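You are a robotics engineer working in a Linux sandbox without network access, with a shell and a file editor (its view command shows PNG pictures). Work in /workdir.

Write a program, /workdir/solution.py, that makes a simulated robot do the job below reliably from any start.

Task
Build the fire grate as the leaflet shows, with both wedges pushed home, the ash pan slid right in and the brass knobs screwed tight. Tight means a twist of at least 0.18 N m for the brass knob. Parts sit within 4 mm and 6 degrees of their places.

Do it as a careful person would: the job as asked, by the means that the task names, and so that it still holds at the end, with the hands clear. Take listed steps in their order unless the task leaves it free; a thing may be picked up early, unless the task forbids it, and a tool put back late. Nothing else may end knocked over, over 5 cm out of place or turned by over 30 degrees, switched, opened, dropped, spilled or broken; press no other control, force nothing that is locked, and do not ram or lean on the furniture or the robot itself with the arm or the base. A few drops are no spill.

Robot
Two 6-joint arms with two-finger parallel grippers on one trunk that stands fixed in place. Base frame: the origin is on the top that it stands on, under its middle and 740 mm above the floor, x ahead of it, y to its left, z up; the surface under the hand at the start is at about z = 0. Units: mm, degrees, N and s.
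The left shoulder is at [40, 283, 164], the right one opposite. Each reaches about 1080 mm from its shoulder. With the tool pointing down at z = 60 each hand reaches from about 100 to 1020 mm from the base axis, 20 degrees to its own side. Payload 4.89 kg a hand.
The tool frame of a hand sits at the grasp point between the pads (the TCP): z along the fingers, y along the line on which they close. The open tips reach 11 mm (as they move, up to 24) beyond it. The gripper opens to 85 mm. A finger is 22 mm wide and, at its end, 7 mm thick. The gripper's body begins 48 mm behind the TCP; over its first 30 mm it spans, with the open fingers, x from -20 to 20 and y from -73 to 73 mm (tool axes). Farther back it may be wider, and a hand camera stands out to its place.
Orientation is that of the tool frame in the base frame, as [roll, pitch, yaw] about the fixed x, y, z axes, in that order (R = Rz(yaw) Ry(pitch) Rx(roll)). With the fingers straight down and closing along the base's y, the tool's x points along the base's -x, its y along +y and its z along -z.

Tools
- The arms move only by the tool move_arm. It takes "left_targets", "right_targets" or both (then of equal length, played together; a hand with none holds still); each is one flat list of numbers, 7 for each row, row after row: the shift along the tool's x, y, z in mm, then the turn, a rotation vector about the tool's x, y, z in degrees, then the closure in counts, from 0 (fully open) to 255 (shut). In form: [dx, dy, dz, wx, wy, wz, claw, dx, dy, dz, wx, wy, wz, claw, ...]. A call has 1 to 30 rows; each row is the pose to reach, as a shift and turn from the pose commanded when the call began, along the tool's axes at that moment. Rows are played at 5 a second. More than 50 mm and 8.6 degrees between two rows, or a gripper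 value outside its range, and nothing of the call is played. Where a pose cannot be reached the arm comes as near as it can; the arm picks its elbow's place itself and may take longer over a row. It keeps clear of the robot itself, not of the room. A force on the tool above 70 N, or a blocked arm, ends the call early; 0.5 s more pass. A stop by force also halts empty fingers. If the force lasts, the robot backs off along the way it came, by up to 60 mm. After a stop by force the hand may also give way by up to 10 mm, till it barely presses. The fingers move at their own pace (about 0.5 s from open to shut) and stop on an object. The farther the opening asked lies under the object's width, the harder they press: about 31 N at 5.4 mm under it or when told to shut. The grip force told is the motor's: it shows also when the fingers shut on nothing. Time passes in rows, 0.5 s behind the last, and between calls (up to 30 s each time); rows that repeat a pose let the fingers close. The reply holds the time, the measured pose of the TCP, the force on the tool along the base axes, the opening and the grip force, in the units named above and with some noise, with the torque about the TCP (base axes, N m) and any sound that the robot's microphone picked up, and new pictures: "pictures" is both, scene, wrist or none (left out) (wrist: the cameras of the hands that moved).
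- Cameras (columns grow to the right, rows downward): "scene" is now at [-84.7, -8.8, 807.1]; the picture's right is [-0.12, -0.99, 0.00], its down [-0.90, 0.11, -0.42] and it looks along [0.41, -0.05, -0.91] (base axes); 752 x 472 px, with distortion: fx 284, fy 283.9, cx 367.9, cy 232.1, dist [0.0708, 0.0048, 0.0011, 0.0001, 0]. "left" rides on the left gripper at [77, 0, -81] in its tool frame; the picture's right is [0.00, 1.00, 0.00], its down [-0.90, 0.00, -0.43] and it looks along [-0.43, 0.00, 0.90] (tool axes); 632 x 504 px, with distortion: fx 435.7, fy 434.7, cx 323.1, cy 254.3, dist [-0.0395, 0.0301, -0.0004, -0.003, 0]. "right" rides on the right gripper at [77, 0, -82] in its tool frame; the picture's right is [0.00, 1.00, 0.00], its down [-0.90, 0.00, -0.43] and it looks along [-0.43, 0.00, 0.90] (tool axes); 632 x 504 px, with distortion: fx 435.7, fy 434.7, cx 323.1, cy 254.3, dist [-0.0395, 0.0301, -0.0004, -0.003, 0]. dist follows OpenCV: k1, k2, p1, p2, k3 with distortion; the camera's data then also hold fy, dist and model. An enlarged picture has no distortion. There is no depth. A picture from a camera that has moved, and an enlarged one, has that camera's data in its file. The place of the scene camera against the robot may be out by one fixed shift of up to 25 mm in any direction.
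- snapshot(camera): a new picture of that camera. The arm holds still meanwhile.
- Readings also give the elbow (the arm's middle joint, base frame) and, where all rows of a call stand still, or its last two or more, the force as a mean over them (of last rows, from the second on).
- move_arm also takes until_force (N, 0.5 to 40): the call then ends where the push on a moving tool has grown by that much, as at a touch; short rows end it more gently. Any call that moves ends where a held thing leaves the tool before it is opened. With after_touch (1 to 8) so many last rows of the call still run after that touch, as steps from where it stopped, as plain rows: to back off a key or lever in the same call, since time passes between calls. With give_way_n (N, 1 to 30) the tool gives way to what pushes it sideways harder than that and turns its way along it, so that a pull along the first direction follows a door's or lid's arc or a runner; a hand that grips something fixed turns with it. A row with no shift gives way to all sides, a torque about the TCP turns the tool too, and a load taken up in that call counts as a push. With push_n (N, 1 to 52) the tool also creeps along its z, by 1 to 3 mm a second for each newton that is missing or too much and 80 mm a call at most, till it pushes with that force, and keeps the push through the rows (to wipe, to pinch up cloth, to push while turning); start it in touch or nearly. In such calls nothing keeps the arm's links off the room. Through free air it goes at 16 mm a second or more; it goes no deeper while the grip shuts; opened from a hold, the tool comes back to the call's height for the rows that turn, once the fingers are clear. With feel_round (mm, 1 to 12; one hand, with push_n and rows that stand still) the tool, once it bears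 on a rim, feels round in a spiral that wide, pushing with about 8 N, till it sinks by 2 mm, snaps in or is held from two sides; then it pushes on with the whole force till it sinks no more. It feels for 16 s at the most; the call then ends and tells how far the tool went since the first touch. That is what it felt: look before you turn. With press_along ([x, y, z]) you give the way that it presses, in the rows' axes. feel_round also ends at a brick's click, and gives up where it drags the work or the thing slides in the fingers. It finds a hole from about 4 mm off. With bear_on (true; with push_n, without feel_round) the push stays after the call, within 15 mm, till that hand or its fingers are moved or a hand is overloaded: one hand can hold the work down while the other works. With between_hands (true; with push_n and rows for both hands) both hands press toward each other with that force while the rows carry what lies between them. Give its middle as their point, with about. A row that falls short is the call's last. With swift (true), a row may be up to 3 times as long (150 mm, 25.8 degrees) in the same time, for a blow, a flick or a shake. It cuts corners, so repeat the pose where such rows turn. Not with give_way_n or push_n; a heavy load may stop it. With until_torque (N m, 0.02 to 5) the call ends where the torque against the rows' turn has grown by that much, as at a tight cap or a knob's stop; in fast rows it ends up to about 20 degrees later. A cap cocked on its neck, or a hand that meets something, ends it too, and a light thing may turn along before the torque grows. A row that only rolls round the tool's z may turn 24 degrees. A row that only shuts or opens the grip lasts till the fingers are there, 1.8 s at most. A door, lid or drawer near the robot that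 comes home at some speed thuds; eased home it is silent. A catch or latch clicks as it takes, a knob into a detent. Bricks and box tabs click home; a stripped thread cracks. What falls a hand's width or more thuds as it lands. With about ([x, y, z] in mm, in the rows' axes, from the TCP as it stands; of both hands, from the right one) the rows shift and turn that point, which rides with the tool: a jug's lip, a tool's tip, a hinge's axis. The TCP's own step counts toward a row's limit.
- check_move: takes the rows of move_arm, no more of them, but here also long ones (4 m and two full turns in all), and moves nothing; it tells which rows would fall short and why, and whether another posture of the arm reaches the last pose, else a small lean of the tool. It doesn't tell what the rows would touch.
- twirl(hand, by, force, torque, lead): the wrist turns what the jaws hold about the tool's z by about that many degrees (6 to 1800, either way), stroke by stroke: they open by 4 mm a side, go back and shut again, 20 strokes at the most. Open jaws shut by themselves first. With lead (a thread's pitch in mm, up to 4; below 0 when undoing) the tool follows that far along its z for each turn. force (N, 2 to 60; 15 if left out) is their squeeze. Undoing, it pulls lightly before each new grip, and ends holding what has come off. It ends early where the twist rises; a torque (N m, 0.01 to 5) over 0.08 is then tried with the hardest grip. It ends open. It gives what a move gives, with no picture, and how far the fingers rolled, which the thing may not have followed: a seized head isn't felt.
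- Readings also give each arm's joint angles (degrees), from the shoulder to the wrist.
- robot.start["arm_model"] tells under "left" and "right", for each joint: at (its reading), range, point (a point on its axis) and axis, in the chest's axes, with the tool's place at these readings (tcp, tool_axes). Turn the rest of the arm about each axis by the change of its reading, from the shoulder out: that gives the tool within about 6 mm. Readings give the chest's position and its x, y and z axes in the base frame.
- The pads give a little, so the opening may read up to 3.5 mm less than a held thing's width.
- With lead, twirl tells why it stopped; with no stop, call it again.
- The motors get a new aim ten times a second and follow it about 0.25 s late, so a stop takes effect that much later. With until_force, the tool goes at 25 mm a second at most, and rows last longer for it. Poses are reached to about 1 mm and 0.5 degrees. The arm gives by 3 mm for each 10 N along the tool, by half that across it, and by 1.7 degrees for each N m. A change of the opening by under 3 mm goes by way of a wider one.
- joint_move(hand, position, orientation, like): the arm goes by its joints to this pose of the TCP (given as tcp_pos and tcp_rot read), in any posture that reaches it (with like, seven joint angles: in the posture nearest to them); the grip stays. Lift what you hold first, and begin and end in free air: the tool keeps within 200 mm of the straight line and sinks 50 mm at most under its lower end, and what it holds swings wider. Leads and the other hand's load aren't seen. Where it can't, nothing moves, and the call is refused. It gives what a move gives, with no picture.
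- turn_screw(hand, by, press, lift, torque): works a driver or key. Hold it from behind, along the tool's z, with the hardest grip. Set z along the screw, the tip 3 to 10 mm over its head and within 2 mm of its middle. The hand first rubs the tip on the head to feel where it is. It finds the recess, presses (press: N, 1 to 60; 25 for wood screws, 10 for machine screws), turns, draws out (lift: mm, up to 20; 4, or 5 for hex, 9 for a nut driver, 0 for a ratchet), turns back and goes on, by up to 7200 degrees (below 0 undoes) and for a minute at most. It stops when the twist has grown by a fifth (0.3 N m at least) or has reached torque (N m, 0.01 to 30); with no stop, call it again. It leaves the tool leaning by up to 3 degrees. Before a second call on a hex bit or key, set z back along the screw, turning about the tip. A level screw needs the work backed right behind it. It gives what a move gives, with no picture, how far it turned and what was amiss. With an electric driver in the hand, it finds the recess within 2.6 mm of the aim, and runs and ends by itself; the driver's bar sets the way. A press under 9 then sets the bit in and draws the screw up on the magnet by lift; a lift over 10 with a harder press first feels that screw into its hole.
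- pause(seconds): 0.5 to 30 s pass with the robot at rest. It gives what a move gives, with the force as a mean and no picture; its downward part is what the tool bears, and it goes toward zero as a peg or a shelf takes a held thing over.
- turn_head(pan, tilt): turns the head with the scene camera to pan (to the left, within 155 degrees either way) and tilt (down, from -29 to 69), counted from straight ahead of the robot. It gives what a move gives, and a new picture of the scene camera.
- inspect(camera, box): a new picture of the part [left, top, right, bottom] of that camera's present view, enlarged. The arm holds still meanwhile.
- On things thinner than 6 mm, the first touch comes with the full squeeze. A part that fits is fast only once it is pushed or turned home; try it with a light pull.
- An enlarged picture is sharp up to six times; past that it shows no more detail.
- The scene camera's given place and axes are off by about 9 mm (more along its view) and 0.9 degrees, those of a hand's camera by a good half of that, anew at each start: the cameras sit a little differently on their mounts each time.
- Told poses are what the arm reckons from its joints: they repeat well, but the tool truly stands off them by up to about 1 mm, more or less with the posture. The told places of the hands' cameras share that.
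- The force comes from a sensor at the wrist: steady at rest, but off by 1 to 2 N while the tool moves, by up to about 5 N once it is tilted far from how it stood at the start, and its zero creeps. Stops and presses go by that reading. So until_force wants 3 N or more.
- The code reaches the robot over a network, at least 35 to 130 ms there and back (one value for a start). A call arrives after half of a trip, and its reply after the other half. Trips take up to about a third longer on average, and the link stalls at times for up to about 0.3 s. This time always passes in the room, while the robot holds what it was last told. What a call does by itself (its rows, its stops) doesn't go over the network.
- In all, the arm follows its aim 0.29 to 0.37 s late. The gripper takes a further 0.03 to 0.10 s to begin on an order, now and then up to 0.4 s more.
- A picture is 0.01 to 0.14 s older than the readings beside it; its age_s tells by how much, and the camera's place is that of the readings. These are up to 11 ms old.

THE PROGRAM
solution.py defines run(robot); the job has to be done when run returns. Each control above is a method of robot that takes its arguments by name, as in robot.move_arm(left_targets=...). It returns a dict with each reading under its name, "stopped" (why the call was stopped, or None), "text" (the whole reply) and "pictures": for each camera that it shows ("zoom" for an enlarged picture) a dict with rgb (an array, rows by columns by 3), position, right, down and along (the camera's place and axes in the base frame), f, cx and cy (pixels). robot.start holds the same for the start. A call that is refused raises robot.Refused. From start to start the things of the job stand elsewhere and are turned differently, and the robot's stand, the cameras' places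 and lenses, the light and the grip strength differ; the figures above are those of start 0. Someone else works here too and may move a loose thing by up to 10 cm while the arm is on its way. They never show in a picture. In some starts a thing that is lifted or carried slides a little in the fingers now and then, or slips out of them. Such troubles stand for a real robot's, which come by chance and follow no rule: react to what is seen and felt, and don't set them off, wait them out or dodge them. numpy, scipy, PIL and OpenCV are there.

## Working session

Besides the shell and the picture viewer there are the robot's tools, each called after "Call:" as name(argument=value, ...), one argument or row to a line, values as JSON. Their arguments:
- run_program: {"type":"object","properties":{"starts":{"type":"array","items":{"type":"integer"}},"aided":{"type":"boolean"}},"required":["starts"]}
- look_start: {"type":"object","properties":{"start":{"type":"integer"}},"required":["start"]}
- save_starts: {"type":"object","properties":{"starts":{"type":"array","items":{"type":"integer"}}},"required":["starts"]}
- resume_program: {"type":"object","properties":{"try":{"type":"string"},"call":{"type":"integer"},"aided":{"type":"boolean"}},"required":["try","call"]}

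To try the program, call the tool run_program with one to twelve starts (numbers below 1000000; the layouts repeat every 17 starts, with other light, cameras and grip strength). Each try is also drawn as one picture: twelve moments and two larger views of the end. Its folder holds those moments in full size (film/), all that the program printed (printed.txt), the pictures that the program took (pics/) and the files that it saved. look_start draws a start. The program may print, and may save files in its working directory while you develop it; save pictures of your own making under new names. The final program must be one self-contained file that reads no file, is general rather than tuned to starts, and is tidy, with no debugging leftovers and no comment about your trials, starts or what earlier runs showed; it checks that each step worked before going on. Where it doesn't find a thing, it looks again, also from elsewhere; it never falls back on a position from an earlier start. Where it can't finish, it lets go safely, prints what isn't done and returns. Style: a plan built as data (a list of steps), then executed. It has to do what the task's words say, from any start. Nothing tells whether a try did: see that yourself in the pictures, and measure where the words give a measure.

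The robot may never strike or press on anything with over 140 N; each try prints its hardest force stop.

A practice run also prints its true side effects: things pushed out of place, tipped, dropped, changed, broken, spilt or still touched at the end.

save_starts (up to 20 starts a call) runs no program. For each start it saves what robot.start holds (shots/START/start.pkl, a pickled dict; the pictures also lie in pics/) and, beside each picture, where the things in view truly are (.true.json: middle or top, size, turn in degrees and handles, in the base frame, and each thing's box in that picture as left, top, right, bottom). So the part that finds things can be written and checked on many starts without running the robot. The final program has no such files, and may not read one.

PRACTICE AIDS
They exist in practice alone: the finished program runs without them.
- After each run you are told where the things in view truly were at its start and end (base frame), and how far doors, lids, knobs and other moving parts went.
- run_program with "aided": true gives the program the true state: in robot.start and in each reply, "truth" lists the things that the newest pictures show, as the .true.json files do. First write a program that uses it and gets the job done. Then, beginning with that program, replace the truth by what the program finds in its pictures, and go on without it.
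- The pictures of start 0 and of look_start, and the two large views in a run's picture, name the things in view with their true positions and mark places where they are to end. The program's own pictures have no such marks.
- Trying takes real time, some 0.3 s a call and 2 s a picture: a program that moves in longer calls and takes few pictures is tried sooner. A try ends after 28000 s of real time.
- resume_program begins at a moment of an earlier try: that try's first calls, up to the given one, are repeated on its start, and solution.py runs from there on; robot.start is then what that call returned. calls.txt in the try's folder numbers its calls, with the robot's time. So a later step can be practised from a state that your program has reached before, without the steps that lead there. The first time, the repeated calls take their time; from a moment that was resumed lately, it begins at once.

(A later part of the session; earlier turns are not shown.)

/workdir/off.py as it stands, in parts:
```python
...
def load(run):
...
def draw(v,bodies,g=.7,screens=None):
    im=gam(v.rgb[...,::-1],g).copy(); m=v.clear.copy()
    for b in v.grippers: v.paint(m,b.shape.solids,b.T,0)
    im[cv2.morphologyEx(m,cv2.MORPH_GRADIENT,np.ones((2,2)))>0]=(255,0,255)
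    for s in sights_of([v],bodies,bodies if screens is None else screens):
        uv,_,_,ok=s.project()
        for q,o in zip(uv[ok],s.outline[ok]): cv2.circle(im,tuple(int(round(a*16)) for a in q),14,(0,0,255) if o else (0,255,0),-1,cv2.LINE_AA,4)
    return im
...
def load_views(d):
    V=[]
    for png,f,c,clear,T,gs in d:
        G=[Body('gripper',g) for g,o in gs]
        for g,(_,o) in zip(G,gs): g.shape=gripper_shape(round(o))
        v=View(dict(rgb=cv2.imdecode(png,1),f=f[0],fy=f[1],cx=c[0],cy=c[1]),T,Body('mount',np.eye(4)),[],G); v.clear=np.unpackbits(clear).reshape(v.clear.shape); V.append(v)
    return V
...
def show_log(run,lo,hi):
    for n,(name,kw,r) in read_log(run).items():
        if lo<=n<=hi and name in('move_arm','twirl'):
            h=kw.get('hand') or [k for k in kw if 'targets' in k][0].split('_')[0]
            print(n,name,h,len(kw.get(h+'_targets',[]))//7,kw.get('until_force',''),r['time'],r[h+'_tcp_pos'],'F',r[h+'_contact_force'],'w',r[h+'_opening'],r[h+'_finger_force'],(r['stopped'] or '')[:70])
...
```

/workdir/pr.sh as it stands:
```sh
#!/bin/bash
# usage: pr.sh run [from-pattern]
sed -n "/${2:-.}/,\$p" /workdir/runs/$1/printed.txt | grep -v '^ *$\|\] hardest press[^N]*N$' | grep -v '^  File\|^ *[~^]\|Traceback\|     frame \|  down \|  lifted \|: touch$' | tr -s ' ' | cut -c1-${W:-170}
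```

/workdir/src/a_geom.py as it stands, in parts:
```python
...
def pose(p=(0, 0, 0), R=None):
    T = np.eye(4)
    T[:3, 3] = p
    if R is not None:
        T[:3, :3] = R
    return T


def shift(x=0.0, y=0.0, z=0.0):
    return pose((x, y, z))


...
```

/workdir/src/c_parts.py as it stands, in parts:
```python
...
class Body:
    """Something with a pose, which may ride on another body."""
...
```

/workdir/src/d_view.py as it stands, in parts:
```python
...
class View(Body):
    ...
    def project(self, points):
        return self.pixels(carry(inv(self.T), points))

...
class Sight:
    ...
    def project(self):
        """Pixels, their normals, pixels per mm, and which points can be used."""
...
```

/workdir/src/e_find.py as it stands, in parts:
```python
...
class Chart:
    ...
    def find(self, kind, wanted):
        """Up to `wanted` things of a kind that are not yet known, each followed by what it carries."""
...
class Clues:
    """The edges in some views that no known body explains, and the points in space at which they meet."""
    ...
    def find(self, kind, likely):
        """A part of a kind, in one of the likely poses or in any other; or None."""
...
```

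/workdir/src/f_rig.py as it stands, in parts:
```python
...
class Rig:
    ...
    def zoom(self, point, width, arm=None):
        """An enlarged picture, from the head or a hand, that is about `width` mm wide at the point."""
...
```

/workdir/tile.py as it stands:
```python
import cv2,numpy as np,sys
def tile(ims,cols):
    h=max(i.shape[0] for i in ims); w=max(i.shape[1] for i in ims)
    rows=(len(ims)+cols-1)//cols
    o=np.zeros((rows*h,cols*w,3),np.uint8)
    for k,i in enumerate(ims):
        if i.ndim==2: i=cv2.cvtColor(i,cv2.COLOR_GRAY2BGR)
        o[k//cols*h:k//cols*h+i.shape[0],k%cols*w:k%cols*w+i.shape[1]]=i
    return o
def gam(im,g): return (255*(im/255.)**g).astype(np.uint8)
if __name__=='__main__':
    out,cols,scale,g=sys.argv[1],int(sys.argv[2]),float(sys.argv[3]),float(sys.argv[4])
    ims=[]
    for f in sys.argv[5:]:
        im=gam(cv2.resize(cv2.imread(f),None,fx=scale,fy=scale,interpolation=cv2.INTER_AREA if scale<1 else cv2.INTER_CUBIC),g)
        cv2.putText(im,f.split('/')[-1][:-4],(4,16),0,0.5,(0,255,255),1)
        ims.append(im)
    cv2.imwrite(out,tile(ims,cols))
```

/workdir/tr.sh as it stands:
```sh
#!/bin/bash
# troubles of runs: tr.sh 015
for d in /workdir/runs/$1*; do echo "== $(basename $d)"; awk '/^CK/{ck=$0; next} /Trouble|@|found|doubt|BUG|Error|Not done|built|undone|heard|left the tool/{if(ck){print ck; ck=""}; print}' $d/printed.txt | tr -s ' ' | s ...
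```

Call:
run_program(
  starts=[0,6,8,13],
  aided=true,
)

```text
start 0: the program ran to its end; ended at 1385 s after 581 calls; force stops 0; side effects: none; picture: runs/017_start0/film.png
truly, at the start (base frame, mm): grate frame middle [371.0, 14.0, 44.0], turned 89.0 degrees; grate bar middle [270.0, 440.0, 20.0], turned -8.0 degrees; grate bar middle [49.0, 177.0, 20.0], turned -97.0 degrees; grate bar middle [418.0, 313.0, 20.0], turned 84.0 degrees; grate bar middle [233.0, 321.0, 20.0], turned 7.0 degrees; grate bar middle [252.0, 275.0, 20.0], turned 5.0 degrees; grate bar middle [294.0, 207.0, 20.0], turned 2.0 degrees; grate bar middle [285.0, 172.0, 20.0], turned 0.0 degrees; flat keeper middle [318.0, -391.0, 4.0], turned 99.0 degrees; bright wedge middle [486.0, -166.0, 9.0], turned -20.0 degrees; front post middle [445.0, -356.0, 69.0], turned -90.0 degrees; bright wedge middle [389.0, -322.0, 9.0], turned -78.0 degrees; front post middle [445.0, -414.0, 69.0], turned -90.0 degrees; plain rail middle [173.0, -18.0, 6.0], turned -91.0 degrees; twisted rail middle [132.0, -250.0, 6.0], turned 14.0 degrees; arched fireback middle [515.0, -310.0, 54.0], turned -90.0 degrees
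truly, at the end (base frame, mm): grate frame middle [371.0, 14.0, 44.0], turned 89.0 degrees; grate bar middle [367.0, 76.0, 63.0], turned -2.0 degrees; grate bar middle [365.0, 14.0, 63.0], turned -2.0 degrees; grate bar middle [364.0, -80.0, 63.0], turned -1.0 degrees; grate bar middle [365.0, -17.0, 63.0], turned -1.0 degrees; grate bar middle [365.0, -48.0, 63.0], turned -1.0 degrees; grate bar middle [369.0, 107.0, 63.0], turned -1.0 degrees; grate bar middle [367.0, 45.0, 63.0], turned -1.0 degrees; flat keeper middle [367.0, 15.0, 62.0], turned 89.0 degrees; bright wedge middle [369.0, 137.0, 75.0], turned 89.0 degrees; front post middle [466.0, 134.0, 83.0], turned -95.0 degrees; bright wedge middle [363.0, -109.0, 75.0], turned -92.0 degrees; front post middle [460.0, -111.0, 83.0], turned -95.0 degrees; plain rail middle [463.0, 12.0, 86.0], turned -91.0 degrees; twisted rail middle [462.0, 11.0, 132.0], turned 89.0 degrees; arched fireback middle [274.0, 16.0, 86.0], turned 89.0 degrees

start 6: the program ran to its end; ended at 1753 s after 717 calls; force stops 0; side effects: none; picture: runs/017_start6/film.png
truly, at the start (base frame, mm): grate frame middle [300.0, 67.0, 44.0], turned -3.0 degrees; grate bar middle [286.0, 535.0, 20.0], turned 0.0 degrees; grate bar middle [227.0, 483.0, 20.0], turned 7.0 degrees; grate bar middle [244.0, 347.0, 20.0], turned -31.0 degrees; grate bar middle [350.0, 341.0, 20.0], turned -82.0 degrees; grate bar middle [87.0, 258.0, 20.0], turned 50.0 degrees; grate bar middle [291.0, 222.0, 20.0], turned -180.0 degrees; flat keeper middle [254.0, -205.0, 4.0], turned -83.0 degrees; bright wedge middle [346.0, -158.0, 9.0], turned 29.0 degrees; front post middle [395.0, -256.0, 69.0], turned -90.0 degrees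; bright wedge middle [326.0, -324.0, 9.0], turned -38.0 degrees; front post middle [395.0, -314.0, 69.0], turned -90.0 degrees; plain rail middle [44.0, -279.0, 6.0], turned -172.0 degrees; twisted rail middle [91.0, 4.0, 6.0], turned 91.0 degrees; arched fireback middle [465.0, -210.0, 54.0], turned -90.0 degrees; ash pan middle [554.0, 443.0, 14.0], turned 114.0 degrees
truly, at the end (base frame, mm): grate frame middle [301.0, 67.0, 44.0], turned -3.0 degrees; grate bar middle [207.0, 77.0, 63.0], turned -93.0 degrees; grate bar middle [270.0, 74.0, 63.0], turned -93.0 degrees; grate bar middle [363.0, 68.0, 63.0], turned -93.0 degrees; grate bar middle [301.0, 71.0, 63.0], turned -93.0 degrees; grate bar middle [239.0, 76.0, 63.0], turned -93.0 degrees; grate bar middle [332.0, 70.0, 63.0], turned 87.0 degrees; grate bar middle [394.0, 66.0, 63.0], turned 87.0 degrees; flat keeper middle [301.0, 72.0, 62.0], turned -3.0 degrees; bright wedge middle [178.0, 79.0, 75.0], turned 176.0 degrees; front post middle [417.0, -32.0, 83.0], turned -7.0 degrees; bright wedge middle [423.0, 64.0, 75.0], turned -4.0 degrees; front post middle [173.0, -18.0, 83.0], turned -6.0 degrees; plain rail middle [295.0, -25.0, 86.0], turned 176.0 degrees; twisted rail middle [295.0, -25.0, 132.0], turned -3.0 degrees; arched fireback middle [306.0, 165.0, 86.0], turned -3.0 degrees

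start 8: the program ran to its end; ended at 730 s after 394 calls; force stops 0; side effects: none; picture: runs/017_start8/film.png
truly, at the start (base frame, mm): grate frame middle [380.0, 52.0, 44.0], turned -84.0 degrees; grate bar middle [430.0, 532.0, 20.0], turned 177.0 degrees; grate bar middle [263.0, 273.0, 20.0], turned -13.0 degrees; grate bar middle [331.0, 381.0, 20.0], turned -7.0 degrees; grate bar middle [336.0, 449.0, 20.0], turned -3.0 degrees; grate bar middle [123.0, 167.0, 20.0], turned 47.0 degrees; grate bar middle [285.0, 222.0, 20.0], turned 0.0 degrees; flat keeper middle [299.0, -280.0, 4.0], turned -85.0 degrees; bright wedge middle [392.0, -158.0, 9.0], turned -65.0 degrees; front post middle [445.0, -306.0, 69.0], turned -90.0 degrees; bright wedge middle [380.0, -265.0, 9.0], turned 96.0 degrees; front post middle [445.0, -364.0, 69.0], turned -90.0 degrees; plain rail middle [158.0, -397.0, 6.0], turned -91.0 degrees; twisted rail middle [176.0, -83.0, 6.0], turned 104.0 degrees; arched fireback middle [515.0, -260.0, 54.0], turned -90.0 degrees; ash pan middle [564.0, 366.0, 14.0], turned 157.0 degrees
truly, at the end (base frame, mm): grate frame middle [380.0, 52.0, 44.0], turned -84.0 degrees; grate bar middle [385.0, 53.0, 63.0], turned 5.0 degrees; grate bar middle [391.0, -9.0, 63.0], turned -174.0 degrees; grate bar middle [376.0, 146.0, 63.0], turned -174.0 degrees; grate bar middle [379.0, 115.0, 63.0], turned 6.0 degrees; grate bar middle [394.0, -40.0, 63.0], turned -174.0 degrees; grate bar middle [382.0, 84.0, 63.0], turned 5.0 degrees; grate bar middle [388.0, 22.0, 63.0], turned 6.0 degrees; flat keeper middle [385.0, 53.0, 62.0], turned -85.0 degrees; bright wedge middle [373.0, 175.0, 75.0], turned 95.0 degrees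; front post middle [445.0, -306.0, 69.0], turned -90.0 degrees; bright wedge middle [397.0, -69.0, 75.0], turned -85.0 degrees; front post middle [445.0, -364.0, 69.0], turned -90.0 degrees; plain rail middle [158.0, -397.0, 6.0], turned -91.0 degrees; twisted rail middle [176.0, -83.0, 6.0], turned 104.0 degrees; arched fireback middle [477.0, 62.0, 86.0], turned -84.0 degrees

start 13: the program ran to its end; ended at 1416 s after 641 calls; force stops 0; side effects: none; picture: runs/017_start13/film.png
truly, at the start (base frame, mm): grate frame middle [334.0, 83.0, 44.0], turned 89.0 degrees; grate bar middle [157.0, 180.0, 20.0], turned -122.0 degrees; grate bar middle [282.0, 408.0, 20.0], turned -6.0 degrees; grate bar middle [332.0, 508.0, 20.0], turned -51.0 degrees; grate bar middle [286.0, 342.0, 20.0], turned -1.0 degrees; grate bar middle [265.0, 291.0, 20.0], turned -4.0 degrees; grate bar middle [509.0, 147.0, 20.0], turned -103.0 degrees; grate bar middle [129.0, -6.0, 20.0], turned 91.0 degrees; flat keeper middle [307.0, -265.0, 4.0], turned -89.0 degrees; bright wedge middle [380.0, -150.0, 9.0], turned -107.0 degrees; front post middle [445.0, -306.0, 69.0], turned -90.0 degrees; bright wedge middle [386.0, -313.0, 9.0], turned -104.0 degrees; front post middle [445.0, -364.0, 69.0], turned -90.0 degrees; plain rail middle [257.0, -262.0, 6.0], turned -88.0 degrees; twisted rail middle [135.0, -222.0, 6.0], turned 119.0 degrees; arched fireback middle [515.0, -260.0, 54.0], turned -90.0 degrees
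truly, at the end (base frame, mm): grate frame middle [334.0, 83.0, 44.0], turned 89.0 degrees; grate bar middle [327.0, -11.0, 63.0], turned 179.0 degrees; grate bar middle [328.0, 51.0, 63.0], turned -1.0 degrees; grate bar middle [330.0, 176.0, 63.0], turned 179.0 degrees; grate bar middle [329.0, 144.0, 63.0], turned -1.0 degrees; grate bar middle [329.0, 114.0, 63.0], turned -1.0 degrees; grate bar middle [328.0, 20.0, 63.0], turned 179.0 degrees; grate bar middle [328.0, 83.0, 63.0], turned 179.0 degrees; flat keeper middle [329.0, 83.0, 62.0], turned -91.0 degrees; bright wedge middle [327.0, -40.0, 75.0], turned -91.0 degrees; front post middle [424.0, -41.0, 83.0], turned -93.0 degrees; bright wedge middle [330.0, 205.0, 75.0], turned 89.0 degrees; front post middle [428.0, 203.0, 83.0], turned -91.0 degrees; plain rail middle [425.0, 81.0, 86.0], turned -91.0 degrees; twisted rail middle [425.0, 81.0, 132.0], turned 90.0 degrees; arched fireback middle [236.0, 84.0, 86.0], turned 89.0 degrees
```

```bash
cd /workdir; N=24 ./tr.sh 017
```

```text
== 017_start0
CK 22 right knob home call 546 t 1193.3 cpu 64
The grate is built.
== 017_start13
CK 21 right knob in call 534 t 1113.3 cpu 66
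Trouble: the fingers closed to 0.0 mm on the knob
 @ 540 perform/start_knob/lower/fetch/<genexpr>/shift_aside/pick_up/take/grip 
CK 21_540 right knob in call 540 t 1127.5 cpu 68
 doubt knob [440. -92. 17.] 0.0 0.0
 found knob 2.16 [ 460.6 -180.7 13.9] [-0.2 0.8 -0.6]
Trouble: no hand can bring the knob to its place
 @ 557 perform/start_knob/lower/fetch 
CK 21_557 right knob in call 557 t 1168.4 cpu 79
Trouble: no hand can bring the knob to its place
 @ 572 perform/start_knob/lower/fetch 
CK 21_572 right knob in call 572 t 1213.1 cpu 88
Trouble: no hand can bring the knob to its place
 @ 585 perform/start_knob/lower/fetch 
CK 21_585 right knob in call 585 t 1252.9 cpu 96
Trouble: no hand can bring the knob to its place
 @ 598 perform/start_knob/lower/fetch 
CK 21_598 right knob in call 598 t 1290.9 cpu 105
Trouble: no hand can bring the knob to its place
 @ 613 perform/start_knob/lower/fetch 
CK 21_613 right knob in call 613 t 1332.7 cpu 115
Trouble: no hand can bring the knob to its place
 @ 626 perform/start_knob/lower/fetch 
CK 21_626 right knob in call 626 t 1372.9 cpu 124
== 017_start6
CK 04 bar 3 call 141 t 258.2 cpu 19
 [147] stopped in row 7 (left hand): the held thing left the tool
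Trouble: the left arm ended 0 mm short (stopped in row 7 (left hand): the held thing left the tool)
 @ 147 perform/set_in/lower/fetch/pick_up/take/follow 
CK 04_147 bar 3 call 147 t 270.8 cpu 20
 found bar 1.97 [227.6 482.1 19.6] [0. 0. 1.]
CK 08 left wedge in call 255 t 499.7 cpu 46
Trouble: the fingers closed to 0.0 mm on the wedge
 @ 262 perform/start_wedge/fetch/pick_up/take/grip 
CK 08_262 left wedge in call 262 t 515.2 cpu 46
 doubt wedge [ 346. -158. 9.] 0.0 0.0
 found wedge 1.82 [342.1 -79.7 8.4] [0. 0. 1.]
CK 22 right knob home call 683 t 1559.2 cpu 100
The grate is built.
== 017_start8
CK 14 ash pan home call 369 t 667.8 cpu 39
Trouble: the pan is not seen in its place
 @ 379 perform/push_pan/measure_seat 
CK 14_379 ash pan home call 379 t 691.5 cpu 40
 short, options = -carry(inv(self.frame.T @ step.goal), pan.T[:3, 3])[1], []
AttributeError: 'NoneType' object has no attribute 'T'
```

```bash
cd /workdir && ./pr.sh 017_start0 'CK 13 ' | head -48;  ./pr.sh 017_start8 'CK 13 ' | head -12; ./pr.sh 017_start13 'CK 21 ' | head -5; ./pr.sh 017_start6 'CK 08 ' | head -4; ls runs/017_start0/film | tr '\n' ' '; ls runs/017_start8/o037*
```

```text
CK 13 ash pan in call 342 t 619.0 cpu 45
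 move pan [568. 338. 0.] left at [ 0. -73.3 28.6] z [ 0. 0. -1.] open 36 cost 1.5
 look 346 0.88 [ 0.6 0.8 0. 0. 0. -0.1]
 grip 357 [0.85, 0.84] [-0.1 0.4 -0.4 -0.4 1.2 0. ]
 seat 370 0.84 [ -1. -46.3 -0.2 -0.2 -0.2 -0. ]
CK 14 ash pan home call 371 t 677.6 cpu 47
 pan home 379 [ 1.2 0.1 -0.1 0.2 -0.2 -0.1] F [ 1.6 0.3 -0.9] M [-2. 4. 0.] w 0.0
 seat 384 0.85 [ 0.1 0.8 -0.3 -0.2 -0.4 -0.4]
CK 15 left post call 386 t 718.1 cpu 48
 move post [ 444. -416. 4.] right at [ 0. 0. 98.6] z [ 0. 0. -1.] open 33.6 cost 0.7
 look 388 0.85 [ 1.1 0.1 0. 0. 0. -0. ]
 grip 397 [0.97, 0.92] [-0.1 0.4 0.3 -0. -0.2 0.1]
 in 400 [ 0.5 -0.5 -0.5 0.2 -0. -0.1] F [ 1.1 -0.1 0.9] M [-3. 25. 1.] w 12.1
 seat 406 0.9 [-0.1 -0.3 0.3 0. -0.1 -0.2]
CK 16 right post call 407 t 753.4 cpu 49
 move post [ 444. -358. 4.] right at [ 0. 0. 98.6] z [ 0. 0. -1.] open 33.6 cost 0.9
 look 409 0.85 [ 0.9 0.2 0. 0. 0. -0.3]
 grip 420 [0.92, 0.88] [ 0.1 0.4 0.1 -0.2 0.3 -0.1]
 in 423 [-0.2 -0.2 -0.3 0. 0.2 0.2] F [ 0.1 -1. 5. ] M [-10. 34. 2.] w 12.1
 seat 429 0.92 [-0.2 -0.2 -0. 0.1 0.1 -0. ]
CK 17 plain rail call 431 t 797.5 cpu 51
 move plain rail [173. -19. 0.] right at [ 0. 0. 26.1] z [ 0. 0. -1.] open 33.4 cost 2.7
 look 433 0.97 [-0.6 -0.2 0. 0. 0. 0.2]
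 grip 444 [0.89, 0.86] [-0.2 0.4 -0.3 0.3 0.3 0.5]
 lean [-0.2 -0.3] 0.03
 in 447 [-0.2 -0. -0.4 -0.1 -0.1 -0.2] F [ 1.3 0.5 -2.7] M [-13. 20. 2.] w 12.1
 seat 453 0.9 [-0.4 -0.3 0.3 -0.3 0. 0.2]
CK 18 twisted rail call 455 t 841.9 cpu 53
 move twisted rail [ 131. -251. 0.] left at [15. 0. 26.1] z [ 0. 0. -1.] open 33 cost 6.9
 look 458 0.9 [0.7 0.7 0. 0. 0. 0.1]
 grip 467 [0.86, 0.86] [ 0.1 0.7 -0.2 0.9 0.4 0.5]
 lean [-0.2 -0.4] -0.02
 in 470 [ 0.1 -0.3 -0.3 -0. 0.3 -0. ] F [-0.9 -0.6 -2. ] M [ 11. -12. 0.] w 11.6
 seat 476 0.88 [-0.6 -0.6 0.2 -0. 0.1 0. ]
CK 19 left knob in call 478 t 890.4 cpu 59
 move knob [ 352. -212. 0.] right at [ 0. 0. 32.3] z [ 0. 0. -1.] open 50 cost 0.9
 look 482 0.91 [-0.3 0.7 0. 0. 0. 0.2]
 grip 491 [0.93, 0.88] [-0.7 0.5 0.3 -0.1 1.1 0. ]
 lean [-0.3 -0.1] -0.07
 in 494 [ 0.6 -0.3 -6. -0.2 0.3 -0.1] F [-0.3 0.7 0.8] M [-12. -1. 2.] w 26.4
 [495] fingers rolled: 540.0 strokes: 4
 seat 501 0.94 [-0.1 0.3 4.7 -0.1 0.4 -0. ]
CK 20 left knob home call 502 t 964.3 cpu 61
 move knob [ 459. -111. 143.] right at [ 0. 0. 32.3] z [ 0. 0. -1.] open 50 cost 0.8
 seat 508 0.94 [-0.3 0.2 4.4 -0.1 0.3 -0. ]
 [512] fingers rolled: 1120.0 strokes: 7
 [513] fingers rolled: 483.0 strokes: 5 stopped: the twist at the wrist rose to the torque asked for
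 [514] fingers rolled: 0.0 strokes: 2 stopped: the twist at the wrist rose to the torque asked for
CK 13 ash pan in call 342 t 615.7 cpu 37
 move pan [556. 343. 0.] left at [ 0. -73.3 28.6] z [ 0. 0. -1.] open 36 cost 1.2
 look 345 0.84 [ 0.3 -1.1 0. 0. 0. 0.2]
 grip 355 [0.77, 0.72] [-0.2 -0.1 0.1 -0. 0.7 0.3]
 seat 368 0.78 [ -0.3 -45.6 1.2 0.8 0.2 -0. ]
CK 14 ash pan home call 369 t 667.8 cpu 39
 pan home 374 [-1.6 0.1 -0.1 0. -0. -0. ] F [-1.3 0.1 0.5] M [-5. 2. -5.] w 0.0
 seat 379 0.83 [ 0.4 0.8 -1.5 -0.8 -0.3 -0.3]
Trouble: the pan is not seen in its place
 @ 379 perform/push_pan/measure_seat 
CK 14_379 ash pan home call 379 t 691.5 cpu 40
 if 'experiment' not in globals(): return real_run(Counting(robot, 0))
CK 21 right knob in call 534 t 1113.3 cpu 66
 move knob [440. -92. 0.] right at [-3.1 0. 31.9] z [ 0.3 0. -1. ] open 50 cost 1.7
 look 537 0.91 [-0. 0.2 0. 0. 0. 1.3]
Trouble: the fingers closed to 0.0 mm on the knob
 @ 540 perform/start_knob/lower/fetch/<genexpr>/shift_aside/pick_up/take/grip 
CK 08 left wedge in call 255 t 499.7 cpu 46
 move wedge [ 363. -149. 0.] left at [-2. 0. 27.6] z [ 0. 0. -1.] open 35.4 cost 2.0
 look 259 0.97 [-0.9 0.5 0. 0. 0. -0.6]
Trouble: the fingers closed to 0.0 mm on the wedge
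00_0s.png 01_45s.png 02_94s.png 03_147s.png 04_210s.png 05_293s.png 06_459s.png 07_629s.png 08_778s.png 09_913s.png 10_1183s.png 11_1385s.png runs/017_start8/o0379_seat.jpg
```

View /workdir/runs/017_start8/o0379_seat.jpg

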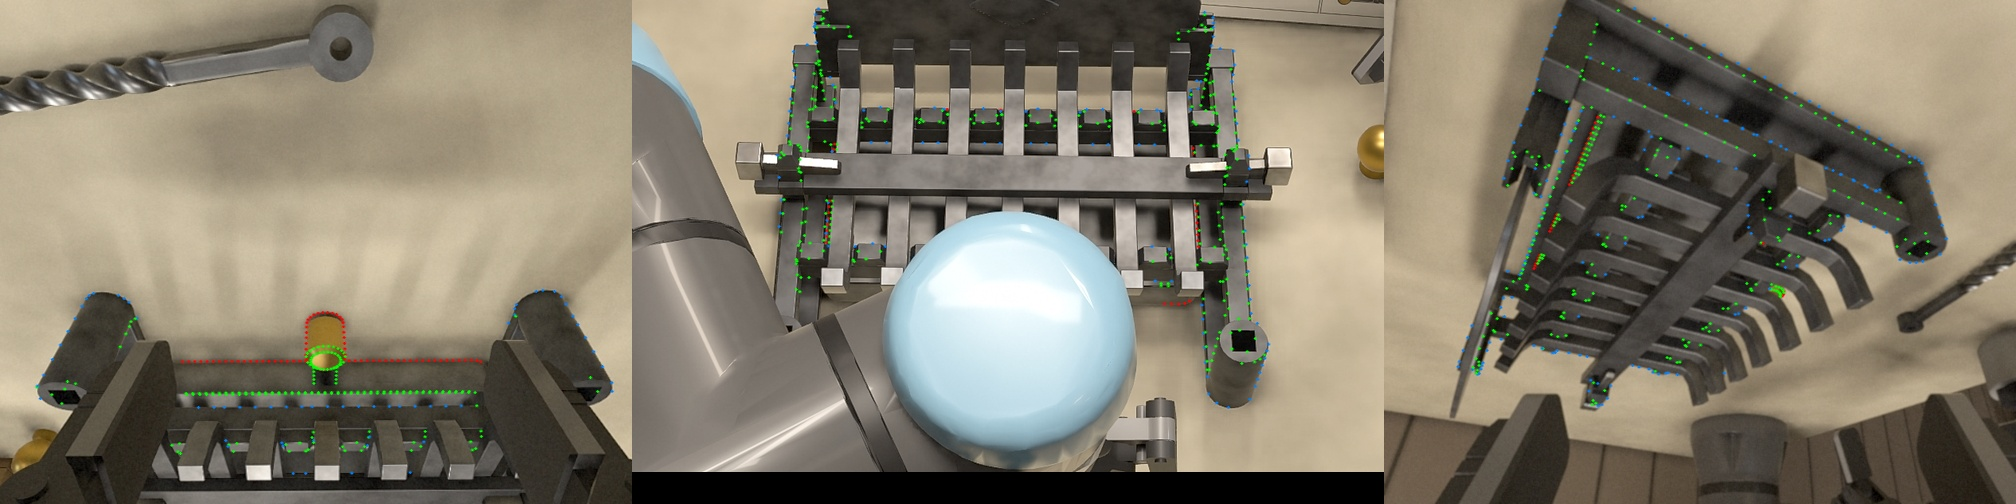

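```bash
cd /workdir && cat > t51.py <<'E'
from off import *
f=sys.argv[1]; d=pickle.load(open(f,'rb')); V=load_views(d['views']); B=[Body(k,T) for k,T in d['bodies']]; tab=Body('table',d['table'])
k,T=(d.get('lost') or [(d['kind'],shift(300,0,100))])[0]
b=Clues(V,tab,B,k=='knob').find(k,[T]) or Body(k,pose(eval(sys.argv[2])) if len(sys.argv)>2 else T)
rows=[]
for v in V:
    c=v.project(b.middle); r=max(35,1.3*b.shape.radius)*v.focal[0]/math.dist(v.T[:3,3],b.middle); s=110/r
    M=np.array([[s,0,110-s*c[0]],[0,s,110-s*c[1]]])
    rows.append(np.vstack([cv2.warpAffine(im,M,(220,220),flags=cv2.INTER_CUBIC) for im in (gam(v.rgb[...,::-1],.7),draw(v,[b],screens=B))]))
cv2.imwrite('v/a.png',np.hstack(rows))
E
python3 t51.py runs/017_start13/search05*.pkl; python3 -c "
from off import *
show_log('017_start13',536,541)
a=cv2.imread('v/a.png'); b=cv2.imread('runs/017_start13/o0537_look.jpg'); c=cv2.imread(sorted(glob.glob('runs/017_start13/pics/*zoom.png'))[-1])
r=np.hstack([b[:472],c])[:,:a.shape[1]]; cv2.imwrite('v/a.png',np.vstack([a,r]))"
```

```text
   found knob 2.16 [ 460.6 -180.7   13.9] [-0.2  0.8 -0.6]
536 move_arm right 15  1121.9 [439.6, -115.0, 104.3] F [0.2, -0.8, 0.2] w 84.7 0.1 
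538 move_arm right 5  1123.7 [440.2, -105.8, 73.0] F [0.2, -0.5, 0.2] w 49.9 0.0 
539 move_arm right 9 6 1126.2 [439.6, -95.4, 31.7] F [0.1, -0.5, 0.1] w 49.9 0.0 
540 move_arm right 2  1127.5 [439.7, -95.4, 31.7] F [0.1, -0.6, 0.4] w 0.0 29.8 
541 move_arm right 2  1128.9 [439.7, -95.4, 31.7] F [0.2, -0.8, 0.6] w 8.1 0.1 
```

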